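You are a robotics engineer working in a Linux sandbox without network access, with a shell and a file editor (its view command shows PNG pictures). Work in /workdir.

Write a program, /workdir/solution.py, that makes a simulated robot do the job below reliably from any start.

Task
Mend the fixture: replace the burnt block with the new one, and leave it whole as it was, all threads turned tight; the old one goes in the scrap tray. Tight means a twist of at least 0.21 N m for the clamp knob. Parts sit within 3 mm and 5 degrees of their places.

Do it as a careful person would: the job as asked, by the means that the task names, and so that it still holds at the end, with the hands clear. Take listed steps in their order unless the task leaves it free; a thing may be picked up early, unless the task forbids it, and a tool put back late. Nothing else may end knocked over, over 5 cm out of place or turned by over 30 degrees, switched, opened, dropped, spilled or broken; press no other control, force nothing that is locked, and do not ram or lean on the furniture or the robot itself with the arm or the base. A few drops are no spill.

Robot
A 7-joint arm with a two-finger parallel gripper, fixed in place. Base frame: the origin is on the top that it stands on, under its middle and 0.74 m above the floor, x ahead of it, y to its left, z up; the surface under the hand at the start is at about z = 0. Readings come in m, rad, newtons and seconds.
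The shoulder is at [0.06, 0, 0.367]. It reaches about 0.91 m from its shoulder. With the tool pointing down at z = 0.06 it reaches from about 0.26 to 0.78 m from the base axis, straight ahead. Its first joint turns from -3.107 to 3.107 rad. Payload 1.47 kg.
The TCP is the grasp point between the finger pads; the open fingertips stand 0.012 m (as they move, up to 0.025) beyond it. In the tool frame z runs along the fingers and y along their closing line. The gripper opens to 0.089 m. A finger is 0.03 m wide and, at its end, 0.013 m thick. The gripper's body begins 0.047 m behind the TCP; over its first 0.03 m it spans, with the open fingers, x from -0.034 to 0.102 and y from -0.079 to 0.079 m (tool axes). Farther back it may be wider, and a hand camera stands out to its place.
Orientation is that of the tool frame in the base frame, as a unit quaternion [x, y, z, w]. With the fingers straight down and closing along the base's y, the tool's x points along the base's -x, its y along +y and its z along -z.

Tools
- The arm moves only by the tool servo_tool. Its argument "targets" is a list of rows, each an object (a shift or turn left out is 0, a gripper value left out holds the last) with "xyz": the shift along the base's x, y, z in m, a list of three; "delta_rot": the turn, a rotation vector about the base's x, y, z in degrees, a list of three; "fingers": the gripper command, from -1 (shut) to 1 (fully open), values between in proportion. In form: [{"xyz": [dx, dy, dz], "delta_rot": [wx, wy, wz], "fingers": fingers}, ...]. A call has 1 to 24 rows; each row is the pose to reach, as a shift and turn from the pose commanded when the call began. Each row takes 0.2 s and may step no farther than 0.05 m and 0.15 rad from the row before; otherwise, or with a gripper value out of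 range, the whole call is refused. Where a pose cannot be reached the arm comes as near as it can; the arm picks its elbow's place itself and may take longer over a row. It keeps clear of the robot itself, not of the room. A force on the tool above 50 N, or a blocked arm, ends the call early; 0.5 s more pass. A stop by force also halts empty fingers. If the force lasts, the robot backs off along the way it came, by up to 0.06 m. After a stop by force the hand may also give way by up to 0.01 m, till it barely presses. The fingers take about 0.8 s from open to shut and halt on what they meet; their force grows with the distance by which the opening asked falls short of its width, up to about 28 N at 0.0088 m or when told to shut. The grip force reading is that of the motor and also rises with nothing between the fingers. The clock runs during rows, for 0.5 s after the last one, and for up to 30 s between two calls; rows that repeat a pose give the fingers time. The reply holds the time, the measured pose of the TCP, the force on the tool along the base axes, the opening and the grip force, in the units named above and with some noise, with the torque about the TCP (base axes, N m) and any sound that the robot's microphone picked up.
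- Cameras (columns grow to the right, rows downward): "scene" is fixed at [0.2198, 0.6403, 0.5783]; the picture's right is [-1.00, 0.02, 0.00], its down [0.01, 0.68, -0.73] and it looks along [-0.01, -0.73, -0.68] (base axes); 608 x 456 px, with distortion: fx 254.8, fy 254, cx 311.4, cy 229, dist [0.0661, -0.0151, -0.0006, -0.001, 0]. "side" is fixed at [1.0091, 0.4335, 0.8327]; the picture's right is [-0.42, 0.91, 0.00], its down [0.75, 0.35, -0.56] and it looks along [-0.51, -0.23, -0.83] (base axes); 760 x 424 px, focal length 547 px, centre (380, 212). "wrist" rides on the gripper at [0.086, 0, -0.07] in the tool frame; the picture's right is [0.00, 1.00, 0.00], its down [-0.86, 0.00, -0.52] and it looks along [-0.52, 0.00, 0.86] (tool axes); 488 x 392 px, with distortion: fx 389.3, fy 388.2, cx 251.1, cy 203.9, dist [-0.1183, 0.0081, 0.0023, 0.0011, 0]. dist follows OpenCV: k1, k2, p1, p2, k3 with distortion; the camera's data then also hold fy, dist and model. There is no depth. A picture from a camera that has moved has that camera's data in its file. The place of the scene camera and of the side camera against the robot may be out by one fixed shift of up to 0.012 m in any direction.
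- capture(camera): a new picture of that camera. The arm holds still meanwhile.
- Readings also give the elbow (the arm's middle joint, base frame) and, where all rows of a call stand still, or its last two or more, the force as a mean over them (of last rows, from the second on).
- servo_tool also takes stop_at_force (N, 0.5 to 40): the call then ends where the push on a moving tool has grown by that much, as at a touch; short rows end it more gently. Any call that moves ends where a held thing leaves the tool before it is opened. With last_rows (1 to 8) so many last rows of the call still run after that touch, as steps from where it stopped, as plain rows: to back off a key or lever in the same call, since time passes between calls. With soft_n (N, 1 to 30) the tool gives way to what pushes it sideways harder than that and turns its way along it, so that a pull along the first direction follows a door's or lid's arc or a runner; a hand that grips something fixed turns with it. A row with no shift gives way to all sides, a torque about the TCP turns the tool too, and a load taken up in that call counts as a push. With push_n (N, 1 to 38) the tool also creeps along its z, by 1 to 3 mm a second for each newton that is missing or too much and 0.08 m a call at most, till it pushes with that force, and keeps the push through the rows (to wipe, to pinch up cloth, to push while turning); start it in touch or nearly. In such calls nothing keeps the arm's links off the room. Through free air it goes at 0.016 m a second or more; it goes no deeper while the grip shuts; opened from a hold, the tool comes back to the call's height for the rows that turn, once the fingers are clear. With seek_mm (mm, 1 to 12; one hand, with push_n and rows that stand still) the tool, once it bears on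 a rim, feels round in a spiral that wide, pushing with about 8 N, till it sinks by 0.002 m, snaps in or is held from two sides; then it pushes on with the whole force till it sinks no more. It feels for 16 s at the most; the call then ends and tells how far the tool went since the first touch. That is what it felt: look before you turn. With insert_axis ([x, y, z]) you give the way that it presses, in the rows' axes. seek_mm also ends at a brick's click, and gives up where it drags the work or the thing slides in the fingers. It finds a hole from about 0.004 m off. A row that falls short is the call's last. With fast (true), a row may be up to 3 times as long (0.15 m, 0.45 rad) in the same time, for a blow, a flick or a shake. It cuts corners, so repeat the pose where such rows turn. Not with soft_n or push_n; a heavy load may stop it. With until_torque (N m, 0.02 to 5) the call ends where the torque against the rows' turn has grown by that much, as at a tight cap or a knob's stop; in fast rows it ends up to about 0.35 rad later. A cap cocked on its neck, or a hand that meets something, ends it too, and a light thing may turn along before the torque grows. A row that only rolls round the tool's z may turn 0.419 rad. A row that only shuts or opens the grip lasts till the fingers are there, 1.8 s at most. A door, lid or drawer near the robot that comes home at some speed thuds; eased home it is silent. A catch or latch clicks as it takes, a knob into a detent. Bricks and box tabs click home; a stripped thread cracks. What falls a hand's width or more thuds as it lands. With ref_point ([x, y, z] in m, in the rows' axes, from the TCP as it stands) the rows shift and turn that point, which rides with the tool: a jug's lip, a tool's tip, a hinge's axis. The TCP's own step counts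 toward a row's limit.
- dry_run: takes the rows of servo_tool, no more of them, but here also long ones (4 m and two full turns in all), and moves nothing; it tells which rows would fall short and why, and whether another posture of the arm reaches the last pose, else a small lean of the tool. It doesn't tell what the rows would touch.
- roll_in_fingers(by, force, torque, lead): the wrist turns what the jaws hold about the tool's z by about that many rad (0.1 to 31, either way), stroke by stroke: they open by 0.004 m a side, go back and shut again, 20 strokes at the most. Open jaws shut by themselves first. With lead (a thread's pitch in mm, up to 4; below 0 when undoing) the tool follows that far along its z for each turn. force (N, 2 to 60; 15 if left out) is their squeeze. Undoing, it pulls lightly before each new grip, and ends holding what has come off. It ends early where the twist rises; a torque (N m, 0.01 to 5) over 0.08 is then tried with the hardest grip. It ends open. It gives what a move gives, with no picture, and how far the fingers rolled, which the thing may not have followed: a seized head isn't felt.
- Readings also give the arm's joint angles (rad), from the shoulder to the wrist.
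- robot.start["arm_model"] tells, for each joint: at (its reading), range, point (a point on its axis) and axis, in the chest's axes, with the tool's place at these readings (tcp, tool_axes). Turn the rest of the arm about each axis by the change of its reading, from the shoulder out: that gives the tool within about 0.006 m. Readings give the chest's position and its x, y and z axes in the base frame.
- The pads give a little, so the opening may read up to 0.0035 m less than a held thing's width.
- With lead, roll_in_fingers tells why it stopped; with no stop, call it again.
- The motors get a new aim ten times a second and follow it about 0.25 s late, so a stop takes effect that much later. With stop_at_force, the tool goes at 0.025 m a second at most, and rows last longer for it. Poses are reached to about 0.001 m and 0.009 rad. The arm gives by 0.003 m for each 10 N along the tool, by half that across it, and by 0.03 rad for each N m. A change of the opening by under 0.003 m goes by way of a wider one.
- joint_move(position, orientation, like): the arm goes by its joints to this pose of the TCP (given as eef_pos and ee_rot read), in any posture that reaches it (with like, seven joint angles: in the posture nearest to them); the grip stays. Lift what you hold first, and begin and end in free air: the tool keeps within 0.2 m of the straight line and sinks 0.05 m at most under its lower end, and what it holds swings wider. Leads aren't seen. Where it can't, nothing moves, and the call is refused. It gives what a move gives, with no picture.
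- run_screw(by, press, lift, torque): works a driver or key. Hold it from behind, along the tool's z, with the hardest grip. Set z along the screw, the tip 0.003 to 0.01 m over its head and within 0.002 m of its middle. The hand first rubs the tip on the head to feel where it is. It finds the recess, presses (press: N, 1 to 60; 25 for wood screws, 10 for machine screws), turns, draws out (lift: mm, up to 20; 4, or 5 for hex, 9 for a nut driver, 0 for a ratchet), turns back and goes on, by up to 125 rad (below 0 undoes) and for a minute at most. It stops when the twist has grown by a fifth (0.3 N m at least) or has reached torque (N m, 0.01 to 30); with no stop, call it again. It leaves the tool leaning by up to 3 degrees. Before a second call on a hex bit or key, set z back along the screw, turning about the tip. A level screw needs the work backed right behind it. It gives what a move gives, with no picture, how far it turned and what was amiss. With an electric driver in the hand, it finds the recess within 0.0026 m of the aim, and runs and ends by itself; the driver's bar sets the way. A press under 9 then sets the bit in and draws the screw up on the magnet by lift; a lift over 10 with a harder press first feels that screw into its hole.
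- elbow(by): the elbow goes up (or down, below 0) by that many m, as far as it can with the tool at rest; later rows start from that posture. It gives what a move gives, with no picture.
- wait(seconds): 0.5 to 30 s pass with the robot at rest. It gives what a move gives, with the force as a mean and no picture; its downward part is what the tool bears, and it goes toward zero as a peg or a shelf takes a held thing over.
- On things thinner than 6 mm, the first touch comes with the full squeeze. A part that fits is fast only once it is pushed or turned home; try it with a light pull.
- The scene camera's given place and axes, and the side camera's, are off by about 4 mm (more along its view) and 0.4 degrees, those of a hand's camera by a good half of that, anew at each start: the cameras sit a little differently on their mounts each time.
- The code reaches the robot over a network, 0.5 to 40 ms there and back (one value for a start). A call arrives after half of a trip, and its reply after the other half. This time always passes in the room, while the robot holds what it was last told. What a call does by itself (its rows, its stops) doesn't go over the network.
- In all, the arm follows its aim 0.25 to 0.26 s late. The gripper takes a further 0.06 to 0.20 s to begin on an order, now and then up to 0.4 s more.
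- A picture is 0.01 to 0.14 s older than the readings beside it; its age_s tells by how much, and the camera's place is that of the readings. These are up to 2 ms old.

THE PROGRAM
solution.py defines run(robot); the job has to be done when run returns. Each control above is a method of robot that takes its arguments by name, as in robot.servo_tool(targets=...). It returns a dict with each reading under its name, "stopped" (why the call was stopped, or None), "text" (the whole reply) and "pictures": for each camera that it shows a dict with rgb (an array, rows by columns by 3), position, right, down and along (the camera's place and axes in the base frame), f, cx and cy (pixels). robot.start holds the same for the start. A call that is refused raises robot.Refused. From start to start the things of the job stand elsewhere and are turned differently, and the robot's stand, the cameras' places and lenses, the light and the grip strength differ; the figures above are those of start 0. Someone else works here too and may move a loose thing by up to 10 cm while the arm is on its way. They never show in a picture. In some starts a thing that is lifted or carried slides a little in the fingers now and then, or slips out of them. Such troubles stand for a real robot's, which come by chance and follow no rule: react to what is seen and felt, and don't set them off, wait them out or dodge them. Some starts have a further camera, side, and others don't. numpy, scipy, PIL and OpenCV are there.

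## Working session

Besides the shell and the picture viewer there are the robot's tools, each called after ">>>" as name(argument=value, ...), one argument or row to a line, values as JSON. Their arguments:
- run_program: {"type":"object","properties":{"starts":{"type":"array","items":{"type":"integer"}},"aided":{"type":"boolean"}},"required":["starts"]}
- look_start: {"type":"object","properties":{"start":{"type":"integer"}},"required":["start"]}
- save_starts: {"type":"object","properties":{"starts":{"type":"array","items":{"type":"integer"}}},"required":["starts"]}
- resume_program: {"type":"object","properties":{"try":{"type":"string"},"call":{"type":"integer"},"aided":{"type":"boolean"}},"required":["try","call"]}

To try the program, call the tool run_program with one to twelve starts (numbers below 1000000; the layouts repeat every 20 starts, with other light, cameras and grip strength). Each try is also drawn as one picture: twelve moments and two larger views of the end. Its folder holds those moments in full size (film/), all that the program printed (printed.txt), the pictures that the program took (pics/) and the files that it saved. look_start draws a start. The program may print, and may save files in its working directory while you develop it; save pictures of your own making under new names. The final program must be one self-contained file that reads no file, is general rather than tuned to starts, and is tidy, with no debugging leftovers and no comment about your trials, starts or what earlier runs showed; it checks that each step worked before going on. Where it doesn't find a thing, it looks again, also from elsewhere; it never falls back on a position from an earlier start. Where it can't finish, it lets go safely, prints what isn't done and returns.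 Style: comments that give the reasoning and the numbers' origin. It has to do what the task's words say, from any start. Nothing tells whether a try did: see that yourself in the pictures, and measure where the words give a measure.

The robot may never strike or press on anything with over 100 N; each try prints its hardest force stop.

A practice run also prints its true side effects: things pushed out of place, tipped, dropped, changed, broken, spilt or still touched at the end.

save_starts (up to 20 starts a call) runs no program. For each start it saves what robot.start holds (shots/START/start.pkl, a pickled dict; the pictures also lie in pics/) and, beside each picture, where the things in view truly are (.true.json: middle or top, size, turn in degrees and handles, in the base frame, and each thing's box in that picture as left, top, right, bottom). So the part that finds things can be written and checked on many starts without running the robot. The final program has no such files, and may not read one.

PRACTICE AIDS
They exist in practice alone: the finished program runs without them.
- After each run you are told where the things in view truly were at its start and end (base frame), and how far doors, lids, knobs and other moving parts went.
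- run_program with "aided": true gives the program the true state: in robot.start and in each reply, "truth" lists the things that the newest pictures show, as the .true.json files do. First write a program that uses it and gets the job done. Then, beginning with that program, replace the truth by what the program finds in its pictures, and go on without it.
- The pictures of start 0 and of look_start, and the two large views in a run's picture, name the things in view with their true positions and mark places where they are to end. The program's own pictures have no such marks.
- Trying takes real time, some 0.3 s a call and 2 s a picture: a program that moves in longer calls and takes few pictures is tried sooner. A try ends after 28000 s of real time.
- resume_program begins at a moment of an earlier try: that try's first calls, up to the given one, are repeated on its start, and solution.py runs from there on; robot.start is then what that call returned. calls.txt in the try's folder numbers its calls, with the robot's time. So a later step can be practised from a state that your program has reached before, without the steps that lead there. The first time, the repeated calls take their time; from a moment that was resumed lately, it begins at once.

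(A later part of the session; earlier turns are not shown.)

View /workdir/runs/078_start3205/film.png

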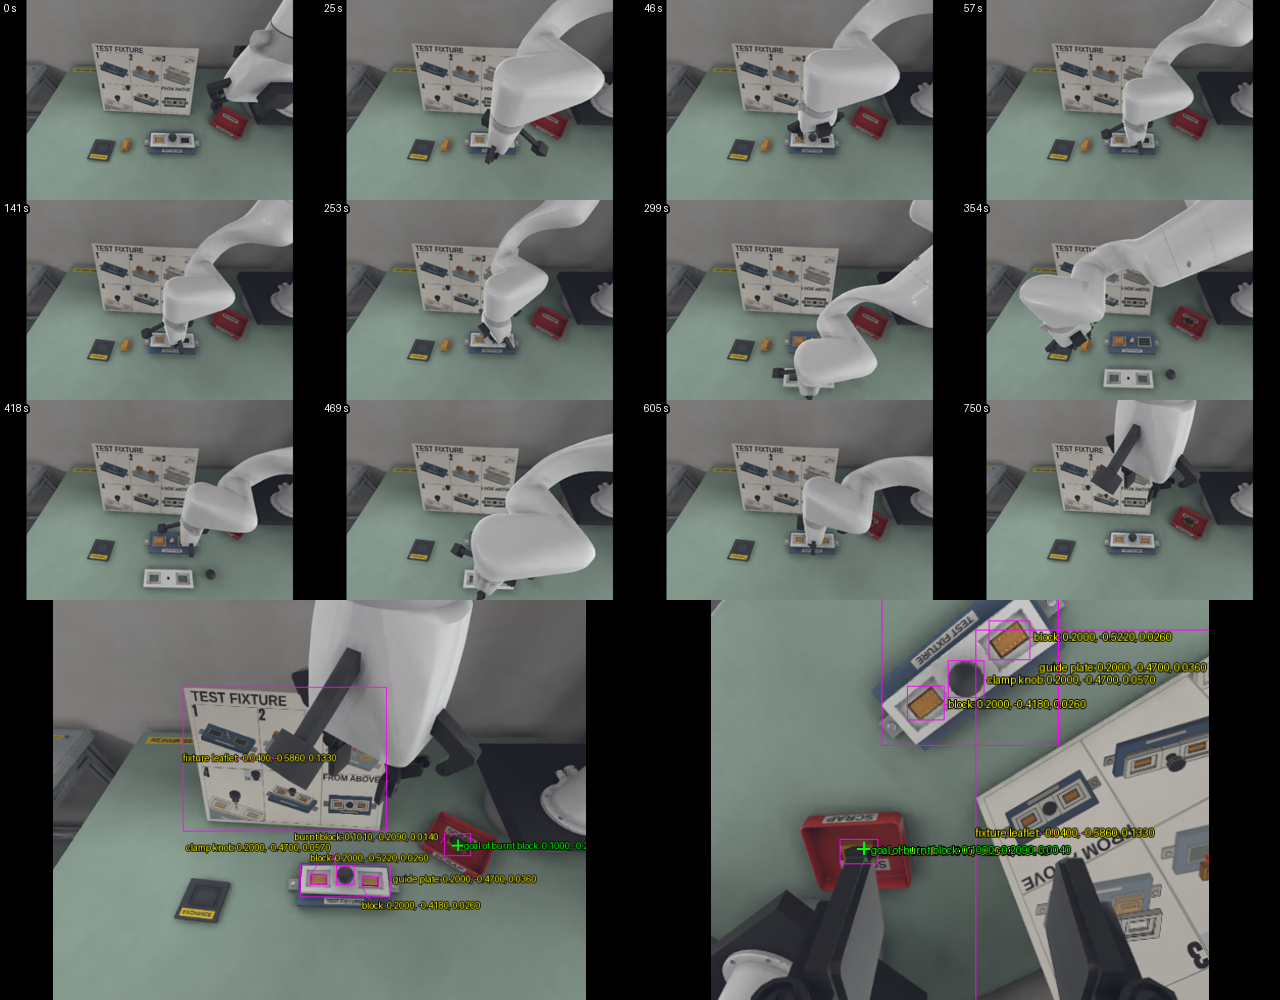

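>>> run_program(
  starts=[7400,7421,7442,7464,7485,7506,7527,7548,7572,7593,7615,7636],
)

```text
start 7400: the program ran to its end; ended at 697 s after 281 calls; force stops 0; side effects: none; picture: runs/080_start7400/film.png
truly, at the start (base frame, m): block middle [0.572, 0.15, 0.026], turned -180.0 degrees; block middle [0.756, 0.249, 0.01], turned -113.0 degrees; guide plate middle [0.52, 0.15, 0.036], turned -180.0 degrees; clamp knob middle [0.52, 0.15, 0.057], turned -180.0 degrees; burnt block middle [0.468, 0.15, 0.026], turned -180.0 degrees; scrap top [0.251, 0.218, 0.004], turned -174.0 degrees; scrap tray middle [0.251, 0.218, 0.014], turned -174.0 degrees
truly, at the end (base frame, m): block middle [0.572, 0.15, 0.026], turned 180.0 degrees; block middle [0.468, 0.15, 0.026], turned 180.0 degrees; guide plate middle [0.52, 0.15, 0.036], turned 179.0 degrees; clamp knob middle [0.52, 0.15, 0.057], turned 86.0 degrees; burnt block middle [0.261, 0.221, 0.014], turned -174.0 degrees; scrap top [0.251, 0.218, 0.004], turned -174.0 degrees; fixture leaflet middle [0.517, -0.14, 0.133], turned 171.0 degrees; exchange stand middle [0.738, 0.086, 0.005], turned -160.0 degrees
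done: find the fixture, the new block and the tray
done: take the knob off
done: take the plate off
done: scrap the burnt block
done: fit the new block
done: check the other block
done: put the plate on
done: put the knob on and tighten it
The fixture is mended; the knob took 0.36 N m.

start 7421: the program ran to its end; ended at 677 s after 259 calls; force stops 0; side effects: none; picture: runs/080_start7421/film.png
truly, at the start (base frame, m): block middle [0.25, 0.428, 0.026], turned 90.0 degrees; block middle [0.278, 0.273, 0.013], turned 7.0 degrees; guide plate middle [0.25, 0.48, 0.036], turned 90.0 degrees; clamp knob middle [0.25, 0.48, 0.057], turned 90.0 degrees; burnt block middle [0.25, 0.532, 0.026], turned 90.0 degrees; scrap top [0.24, 0.752, 0.004], turned 103.0 degrees; fixture leaflet middle [-0.019, 0.557, 0.133], turned 99.0 degrees; scrap tray middle [0.24, 0.752, 0.014], turned 103.0 degrees; exchange stand middle [0.339, 0.253, 0.005], turned 90.0 degrees
truly, at the end (base frame, m): block middle [0.25, 0.428, 0.026], turned 90.0 degrees; block middle [0.251, 0.532, 0.026], turned 90.0 degrees; guide plate middle [0.25, 0.48, 0.036], turned 89.0 degrees; clamp knob middle [0.25, 0.48, 0.057], turned -16.0 degrees; burnt block middle [0.241, 0.749, 0.014], turned 104.0 degrees; scrap top [0.24, 0.752, 0.004], turned 103.0 degrees; fixture leaflet middle [-0.019, 0.557, 0.133], turned 99.0 degrees; exchange stand middle [0.339, 0.253, 0.005], turned 90.0 degrees
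done: find the fixture, the new block and the tray
done: take the knob off
done: take the plate off
done: scrap the burnt block
done: fit the new block
done: check the other block
done: put the plate on
done: put the knob on and tighten it
The fixture is mended; the knob took 0.37 N m.

start 7442: the program ran to its end; ended at 687 s after 268 calls; force stops 0; side effects: none; picture: runs/080_start7442/film.png
truly, at the start (base frame, m): block middle [0.572, 0.25, 0.026], turned -180.0 degrees; block middle [0.537, 0.164, 0.01], turned 9.0 degrees; guide plate middle [0.52, 0.25, 0.036], turned -180.0 degrees; clamp knob middle [0.52, 0.25, 0.057], turned -180.0 degrees; burnt block middle [0.468, 0.25, 0.026], turned -180.0 degrees; scrap top [0.297, 0.347, 0.004], turned -159.0 degrees; scrap tray middle [0.297, 0.347, 0.014], turned -159.0 degrees
truly, at the end (base frame, m): block middle [0.572, 0.25, 0.026], turned 180.0 degrees; block middle [0.468, 0.25, 0.026], turned 0.0 degrees; guide plate middle [0.519, 0.25, 0.036], turned 179.0 degrees; clamp knob middle [0.52, 0.25, 0.057], turned 83.0 degrees; burnt block middle [0.295, 0.348, 0.014], turned -159.0 degrees; scrap top [0.297, 0.347, 0.004], turned -159.0 degrees; fixture leaflet middle [0.598, -0.009, 0.133], turned 172.0 degrees; exchange stand middle [0.732, 0.196, 0.005], turned 147.0 degrees; scrap tray middle [0.297, 0.347, 0.014], turned -159.0 degrees
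done: find the fixture, the new block and the tray
done: take the knob off
done: take the plate off
done: scrap the burnt block
done: fit the new block
done: check the other block
done: put the plate on
done: put the knob on and tighten it
The fixture is mended; the knob took 0.36 N m.

start 7464: the program ran to its end; ended at 713 s after 296 calls; force stops 0; side effects: none; picture: runs/080_start7464/film.png
truly, at the start (base frame, m): block middle [0.25, 0.428, 0.026], turned 90.0 degrees; block middle [0.277, 0.143, 0.01], turned -31.0 degrees; guide plate middle [0.25, 0.48, 0.036], turned 90.0 degrees; clamp knob middle [0.25, 0.48, 0.057], turned 90.0 degrees; burnt block middle [0.25, 0.532, 0.026], turned 90.0 degrees; scrap top [0.245, 0.716, 0.004], turned 82.0 degrees; fixture leaflet middle [-0.05, 0.426, 0.133], turned 108.0 degrees; exchange stand middle [0.176, 0.301, 0.005], turned 110.0 degrees
truly, at the end (base frame, m): block middle [0.25, 0.428, 0.026], turned 90.0 degrees; block middle [0.251, 0.532, 0.026], turned 90.0 degrees; guide plate middle [0.251, 0.48, 0.036], turned 90.0 degrees; clamp knob middle [0.25, 0.48, 0.057], turned -9.0 degrees; burnt block middle [0.242, 0.717, 0.014], turned 80.0 degrees; scrap top [0.245, 0.716, 0.004], turned 82.0 degrees; exchange stand middle [0.176, 0.301, 0.005], turned 110.0 degrees; fixture leaflet middle [-0.05, 0.426, 0.133], turned 108.0 degrees; scrap tray middle [0.245, 0.716, 0.014], turned 82.0 degrees
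done: find the fixture, the new block and the tray
done: take the knob off
the guide plate has slipped out of the fingers; trying again
done: take the plate off
done: scrap the burnt block
done: fit the new block
done: check the other block
done: put the plate on
done: put the knob on and tighten it
The fixture is mended; the knob took 0.37 N m.

start 7485: the program ran to its end; ended at 665 s after 279 calls; force stops 0; side effects: none; picture: runs/080_start7485/film.png
truly, at the start (base frame, m): block middle [0.2, -0.522, 0.026], turned 90.0 degrees; block middle [0.215, -0.662, 0.01], turned -8.0 degrees; guide plate middle [0.2, -0.47, 0.036], turned 90.0 degrees; clamp knob middle [0.2, -0.47, 0.057], turned 90.0 degrees; burnt block middle [0.2, -0.418, 0.026], turned 90.0 degrees; scrap top [0.1, -0.209, 0.004], turned 55.0 degrees; fixture leaflet middle [-0.04, -0.586, 0.133], turned 87.0 degrees; scrap tray middle [0.1, -0.209, 0.014], turned 55.0 degrees
truly, at the end (base frame, m): block middle [0.199, -0.522, 0.026], turned 90.0 degrees; block middle [0.2, -0.418, 0.026], turned 90.0 degrees; guide plate middle [0.199, -0.471, 0.036], turned 90.0 degrees; clamp knob middle [0.2, -0.47, 0.057], turned 4.0 degrees; burnt block middle [0.101, -0.209, 0.014], turned 56.0 degrees; scrap top [0.1, -0.209, 0.004], turned 55.0 degrees; fixture leaflet middle [-0.04, -0.586, 0.133], turned 87.0 degrees
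done: find the fixture, the new block and the tray
done: take the knob off
done: take the plate off
done: scrap the burnt block
done: fit the new block
done: check the other block
done: put the plate on
done: put the knob on and tighten it
The fixture is mended; the knob took 0.37 N m.

start 7506: the program ran to its end; ended at 699 s after 279 calls; force stops 0; side effects: none; picture: runs/080_start7506/film.png
truly, at the start (base frame, m): block middle [0.522, 0.2, 0.026], turned -180.0 degrees; block middle [0.74, -0.007, 0.01], turned -166.0 degrees; guide plate middle [0.47, 0.2, 0.036], turned -180.0 degrees; clamp knob middle [0.47, 0.2, 0.057], turned -180.0 degrees; burnt block middle [0.418, 0.2, 0.026], turned -180.0 degrees; scrap top [0.279, 0.227, 0.004], turned -177.0 degrees; fixture leaflet middle [0.442, -0.022, 0.133], turned 176.0 degrees
truly, at the end (base frame, m): block middle [0.522, 0.2, 0.026], turned 180.0 degrees; block middle [0.418, 0.2, 0.026], turned 180.0 degrees; guide plate middle [0.469, 0.2, 0.036], turned 179.0 degrees; clamp knob middle [0.47, 0.2, 0.057], turned 110.0 degrees; burnt block middle [0.28, 0.225, 0.014], turned -177.0 degrees; scrap top [0.279, 0.227, 0.004], turned -177.0 degrees; fixture leaflet middle [0.442, -0.022, 0.133], turned 176.0 degrees; scrap tray middle [0.279, 0.227, 0.014], turned -177.0 degrees
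done: find the fixture, the new block and the tray
done: take the knob off
done: take the plate off
done: scrap the burnt block
done: fit the new block
done: check the other block
done: put the plate on
done: put the knob on and tighten it
The fixture is mended; the knob took 0.38 N m.

start 7527: the program ran to its end; ended at 744 s after 300 calls; force stops 0; side effects: none; picture: runs/080_start7527/film.png
truly, at the start (base frame, m): block middle [0.25, -0.572, 0.026], turned 90.0 degrees; block middle [0.2, -0.7, 0.01], turned 27.0 degrees; guide plate middle [0.25, -0.52, 0.036], turned 90.0 degrees; clamp knob middle [0.25, -0.52, 0.057], turned 90.0 degrees; burnt block middle [0.25, -0.468, 0.026], turned 90.0 degrees; scrap top [0.262, -0.324, 0.004], turned 101.0 degrees; scrap tray middle [0.262, -0.324, 0.014], turned 101.0 degrees
truly, at the end (base frame, m): block middle [0.249, -0.572, 0.026], turned 90.0 degrees; block middle [0.25, -0.468, 0.026], turned 90.0 degrees; guide plate middle [0.249, -0.519, 0.036], turned 90.0 degrees; clamp knob middle [0.25, -0.52, 0.057], turned -7.0 degrees; burnt block middle [0.262, -0.325, 0.014], turned 101.0 degrees; scrap top [0.262, -0.324, 0.004], turned 101.0 degrees; scrap tray middle [0.262, -0.324, 0.014], turned 101.0 degrees; exchange stand middle [0.317, -0.705, 0.005], turned 63.0 degrees; fixture leaflet middle [-0.068, -0.465, 0.133], turned 80.0 degrees
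done: find the fixture, the new block and the tray
done: take the knob off
done: take the plate off
done: scrap the burnt block
done: fit the new block
done: check the other block
the guide plate has slipped out of the fingers; trying again
done: put the plate on
done: put the knob on and tighten it
The fixture is mended; the knob took 0.37 N m.

start 7548: the program ran to its end; ended at 719 s after 271 calls; force stops 0; side effects: none; picture: runs/080_start7548/film.png
truly, at the start (base frame, m): block middle [0.428, -0.25, 0.026], turned 0.0 degrees; block middle [0.239, -0.3, 0.014], turned 94.0 degrees; guide plate middle [0.48, -0.25, 0.036], turned 0.0 degrees; clamp knob middle [0.48, -0.25, 0.057], turned 0.0 degrees; burnt block middle [0.532, -0.25, 0.026], turned 0.0 degrees; scrap top [0.708, -0.207, 0.004], turned 16.0 degrees; exchange stand middle [0.29, -0.313, 0.005], turned 8.0 degrees
truly, at the end (base frame, m): block middle [0.428, -0.25, 0.026], turned 0.0 degrees; block middle [0.532, -0.25, 0.026], turned 180.0 degrees; guide plate middle [0.481, -0.25, 0.036], turned -1.0 degrees; clamp knob middle [0.48, -0.25, 0.057], turned -74.0 degrees; burnt block middle [0.708, -0.206, 0.014], turned 16.0 degrees; scrap top [0.708, -0.207, 0.004], turned 16.0 degrees; exchange stand middle [0.29, -0.313, 0.005], turned 8.0 degrees; scrap tray middle [0.708, -0.207, 0.014], turned 16.0 degrees; fixture leaflet middle [0.608, 0.074, 0.133], turned -11.0 degrees
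done: find the fixture, the new block and the tray
done: take the knob off
done: take the plate off
done: scrap the burnt block
done: fit the new block
done: check the other block
done: put the plate on
the knob is no longer as it was; trying again
done: put the knob on and tighten it
The fixture is mended; the knob took 0.37 N m.

start 7572: the program ran to its end; ended at 646 s after 249 calls; force stops 0; side effects: none; picture: runs/080_start7572/film.png
truly, at the start (base frame, m): block middle [0.409, 0.126, 0.026], turned 45.0 degrees; block middle [0.384, 0.238, 0.01], turned -157.0 degrees; guide plate middle [0.445, 0.163, 0.036], turned 45.0 degrees; clamp knob middle [0.445, 0.163, 0.057], turned 45.0 degrees; burnt block middle [0.482, 0.199, 0.026], turned 45.0 degrees; scrap top [0.652, 0.392, 0.004], turned 47.0 degrees; fixture leaflet middle [0.325, 0.441, 0.133], turned 48.0 degrees; exchange stand middle [0.227, 0.135, 0.005], turned 47.0 degrees
truly, at the end (base frame, m): block middle [0.408, 0.126, 0.026], turned 45.0 degrees; block middle [0.482, 0.199, 0.026], turned -135.0 degrees; guide plate middle [0.445, 0.162, 0.036], turned 44.0 degrees; clamp knob middle [0.445, 0.163, 0.057], turned -40.0 degrees; burnt block middle [0.649, 0.39, 0.014], turned 45.0 degrees; scrap top [0.652, 0.392, 0.004], turned 47.0 degrees; fixture leaflet middle [0.325, 0.441, 0.133], turned 48.0 degrees; exchange stand middle [0.227, 0.135, 0.005], turned 47.0 degrees
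done: find the fixture, the new block and the tray
done: take the knob off
done: take the plate off
done: scrap the burnt block
done: fit the new block
done: check the other block
done: put the plate on
done: put the knob on and tighten it
The fixture is mended; the knob took 0.37 N m.

start 7593: the program ran to its end; ended at 744 s after 301 calls; force stops 0; side effects: none; picture: runs/080_start7593/film.png
truly, at the start (base frame, m): block middle [0.522, 0.25, 0.026], turned -180.0 degrees; block middle [0.694, 0.338, 0.01], turned 112.0 degrees; guide plate middle [0.47, 0.25, 0.036], turned -180.0 degrees; clamp knob middle [0.47, 0.25, 0.057], turned -180.0 degrees; burnt block middle [0.418, 0.25, 0.026], turned -180.0 degrees; scrap top [0.183, 0.269, 0.004], turned 170.0 degrees; fixture leaflet middle [0.472, -0.068, 0.133], turned 176.0 degrees; exchange stand middle [0.658, 0.217, 0.005], turned -168.0 degrees; scrap tray middle [0.183, 0.269, 0.014], turned 170.0 degrees
truly, at the end (base frame, m): block middle [0.522, 0.25, 0.026], turned 180.0 degrees; block middle [0.418, 0.25, 0.026], turned 0.0 degrees; guide plate middle [0.471, 0.25, 0.036], turned 180.0 degrees; clamp knob middle [0.47, 0.25, 0.057], turned 97.0 degrees; burnt block middle [0.184, 0.275, 0.014], turned -98.0 degrees; scrap top [0.183, 0.269, 0.004], turned 170.0 degrees; exchange stand middle [0.658, 0.217, 0.005], turned -168.0 degrees; fixture leaflet middle [0.472, -0.068, 0.133], turned 176.0 degrees
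done: find the fixture, the new block and the tray
done: take the knob off
done: take the plate off
the burnt block has slipped out of the fingers; trying again
done: scrap the burnt block
done: fit the new block
done: check the other block
done: put the plate on
done: put the knob on and tighten it
The fixture is mended; the knob took 0.36 N m.

start 7615: the program ran to its end; ended at 677 s after 264 calls; force stops 0; side effects: none; picture: runs/080_start7615/film.png
truly, at the start (base frame, m): block middle [0.409, 0.197, 0.026], turned 45.0 degrees; block middle [0.505, 0.058, 0.01], turned 44.0 degrees; guide plate middle [0.445, 0.233, 0.036], turned 45.0 degrees; clamp knob middle [0.445, 0.233, 0.057], turned 45.0 degrees; burnt block middle [0.482, 0.27, 0.026], turned 45.0 degrees; scrap top [0.653, 0.365, 0.004], turned 19.0 degrees; exchange stand middle [0.187, 0.206, 0.005], turned 48.0 degrees; fixture leaflet middle [0.326, 0.505, 0.133], turned 45.0 degrees; scrap tray middle [0.653, 0.365, 0.014], turned 19.0 degrees
truly, at the end (base frame, m): block middle [0.408, 0.197, 0.026], turned 45.0 degrees; block middle [0.482, 0.27, 0.026], turned 45.0 degrees; guide plate middle [0.445, 0.232, 0.036], turned 45.0 degrees; clamp knob middle [0.445, 0.233, 0.057], turned -67.0 degrees; burnt block middle [0.652, 0.365, 0.014], turned 19.0 degrees; scrap top [0.653, 0.365, 0.004], turned 19.0 degrees; fixture leaflet middle [0.326, 0.505, 0.133], turned 45.0 degrees; scrap tray middle [0.653, 0.365, 0.014], turned 19.0 degrees; exchange stand middle [0.187, 0.206, 0.005], turned 48.0 degrees
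done: find the fixture, the new block and the tray
done: take the knob off
done: take the plate off
done: scrap the burnt block
done: fit the new block
done: check the other block
done: put the plate on
done: put the knob on and tighten it
The fixture is mended; the knob took 0.36 N m.

start 7636: the program ran to its end; ended at 629 s after 237 calls; force stops 0; side effects: none; picture: runs/080_start7636/film.png
truly, at the start (base frame, m): block middle [0.428, -0.25, 0.026], turned 0.0 degrees; block middle [0.297, -0.206, 0.01], turned -3.0 degrees; guide plate middle [0.48, -0.25, 0.036], turned 0.0 degrees; clamp knob middle [0.48, -0.25, 0.057], turned 0.0 degrees; burnt block middle [0.532, -0.25, 0.026], turned 0.0 degrees; scrap top [0.685, -0.294, 0.004], turned -1.0 degrees; exchange stand middle [0.195, -0.237, 0.005], turned -32.0 degrees; scrap tray middle [0.685, -0.294, 0.014], turned -1.0 degrees; fixture leaflet middle [0.578, 0.094, 0.133], turned 1.0 degrees
truly, at the end (base frame, m): block middle [0.428, -0.25, 0.026], turned 0.0 degrees; block middle [0.532, -0.25, 0.026], turned 0.0 degrees; guide plate middle [0.481, -0.25, 0.036], turned 0.0 degrees; clamp knob middle [0.48, -0.25, 0.057], turned -73.0 degrees; burnt block middle [0.683, -0.294, 0.014], turned -1.0 degrees; scrap top [0.685, -0.294, 0.004], turned -1.0 degrees; scrap tray middle [0.685, -0.294, 0.014], turned -1.0 degrees
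done: find the fixture, the new block and the tray
done: take the knob off
done: take the plate off
done: scrap the burnt block
done: fit the new block
done: check the other block
done: put the plate on
done: put the knob on and tighten it
The fixture is mended; the knob took 0.36 N m.
```

```bash
cd /workdir && md5sum solution.py /tmp/solution_final_078.py runs/080_start7636/solution.py runs/078_start3203/solution.py; grep -l "slipped" runs/07[89]*/printed.txt runs/080*/printed.txt | wc -l; cat runs/07[89]*/printed.txt runs/080*/printed.txt | grep -v "^done" | sort | uniq -c; grep -n -E "^import|^from|open\(|_ROBOT|truth" solution.py; head -24 solution.py
```

```text
0f02154698eccaf46e0973668eddbaa3  solution.py
0f02154698eccaf46e0973668eddbaa3  /tmp/solution_final_078.py
0f02154698eccaf46e0973668eddbaa3  runs/080_start7636/solution.py
0f02154698eccaf46e0973668eddbaa3  runs/078_start3203/solution.py
6
     19 The fixture is mended; the knob took 0.36 N m.
     13 The fixture is mended; the knob took 0.37 N m.
      4 The fixture is mended; the knob took 0.38 N m.
      2 the burnt block has slipped out of the fingers; trying again
      5 the guide plate has slipped out of the fingers; trying again
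      2 the guide plate is no longer as it was; trying again
      1 the knob is no longer as it was; trying again
      1 the new block has slipped out of the fingers; trying again
      1 the new block is no longer as it was; trying again
14:import contextlib
15:import itertools
17:import cv2
18:import numpy as np
19:from numpy.linalg import inv, norm
20:from scipy.spatial import ConvexHull, cKDTree
21:from scipy.spatial.transform import Rotation
"""Mend the test fixture: swap its burnt block for the new one.

The order is the leaflet's, first backwards and then forwards: knob off, guide
plate off, burnt block into the scrap tray, new block in, plate on, knob tight.

Things are found by colour, then measured by fitting their edges to pictures of
the hand camera, which is first calibrated on the bolted-down fixture. Whatever
is loose is looked at again just before it is gripped, measured again in the
fingers before it is fitted, and checked after it is let go.

Units are metres and radians. A pose is a 4 x 4 matrix; a thing's own frame
lies in the middle of its foot, with x along its length and z up.
"""
import contextlib
import itertools

import cv2
import numpy as np
from numpy.linalg import inv, norm
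from scipy.spatial import ConvexHull, cKDTree
from scipy.spatial.transform import Rotation

MM = 1e-3
DEG = np.pi / 180
```

View /workdir/runs/080_start7593/film.png

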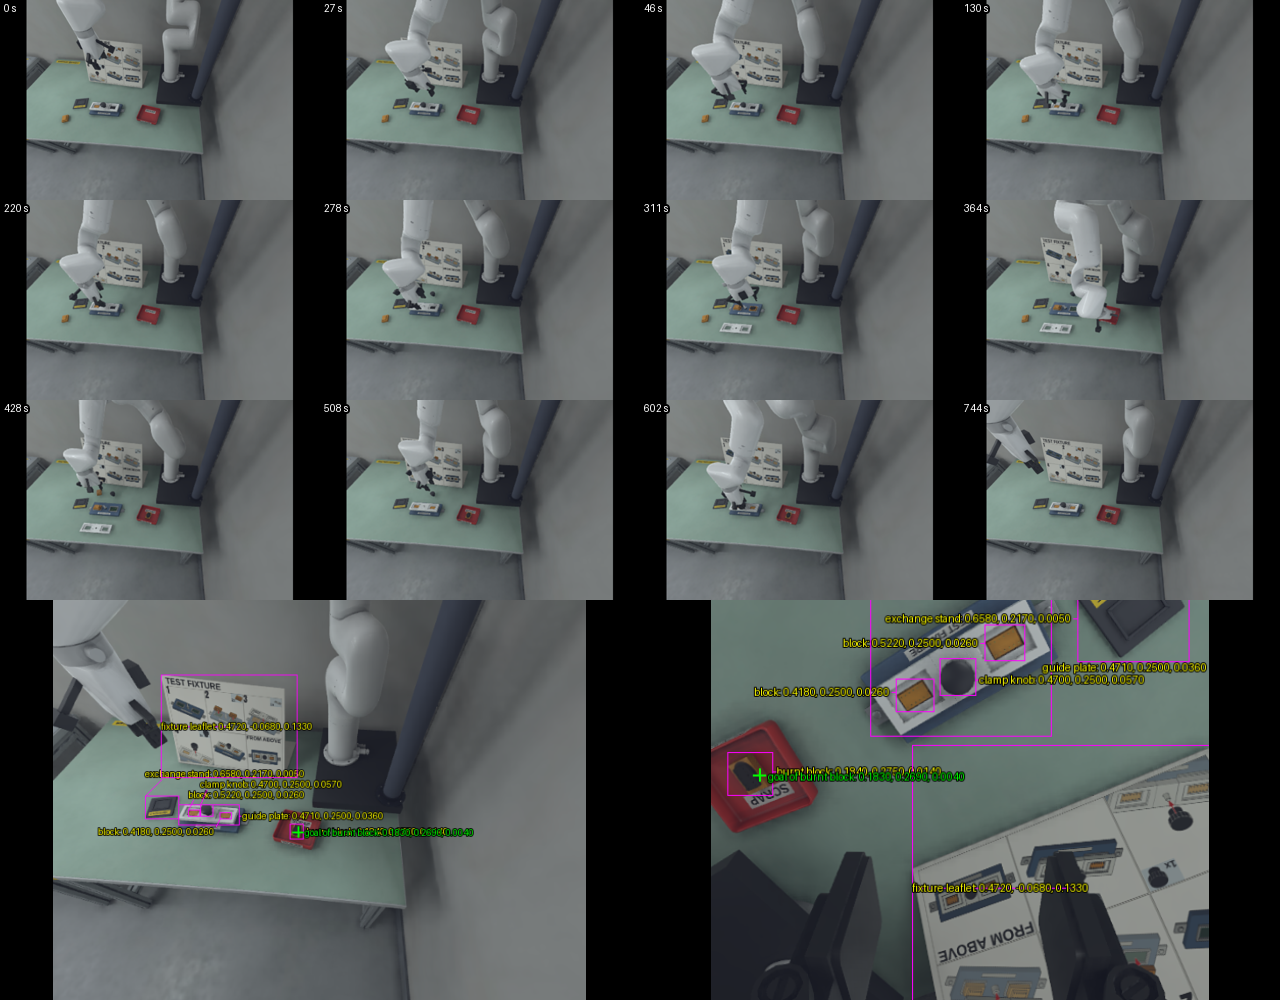

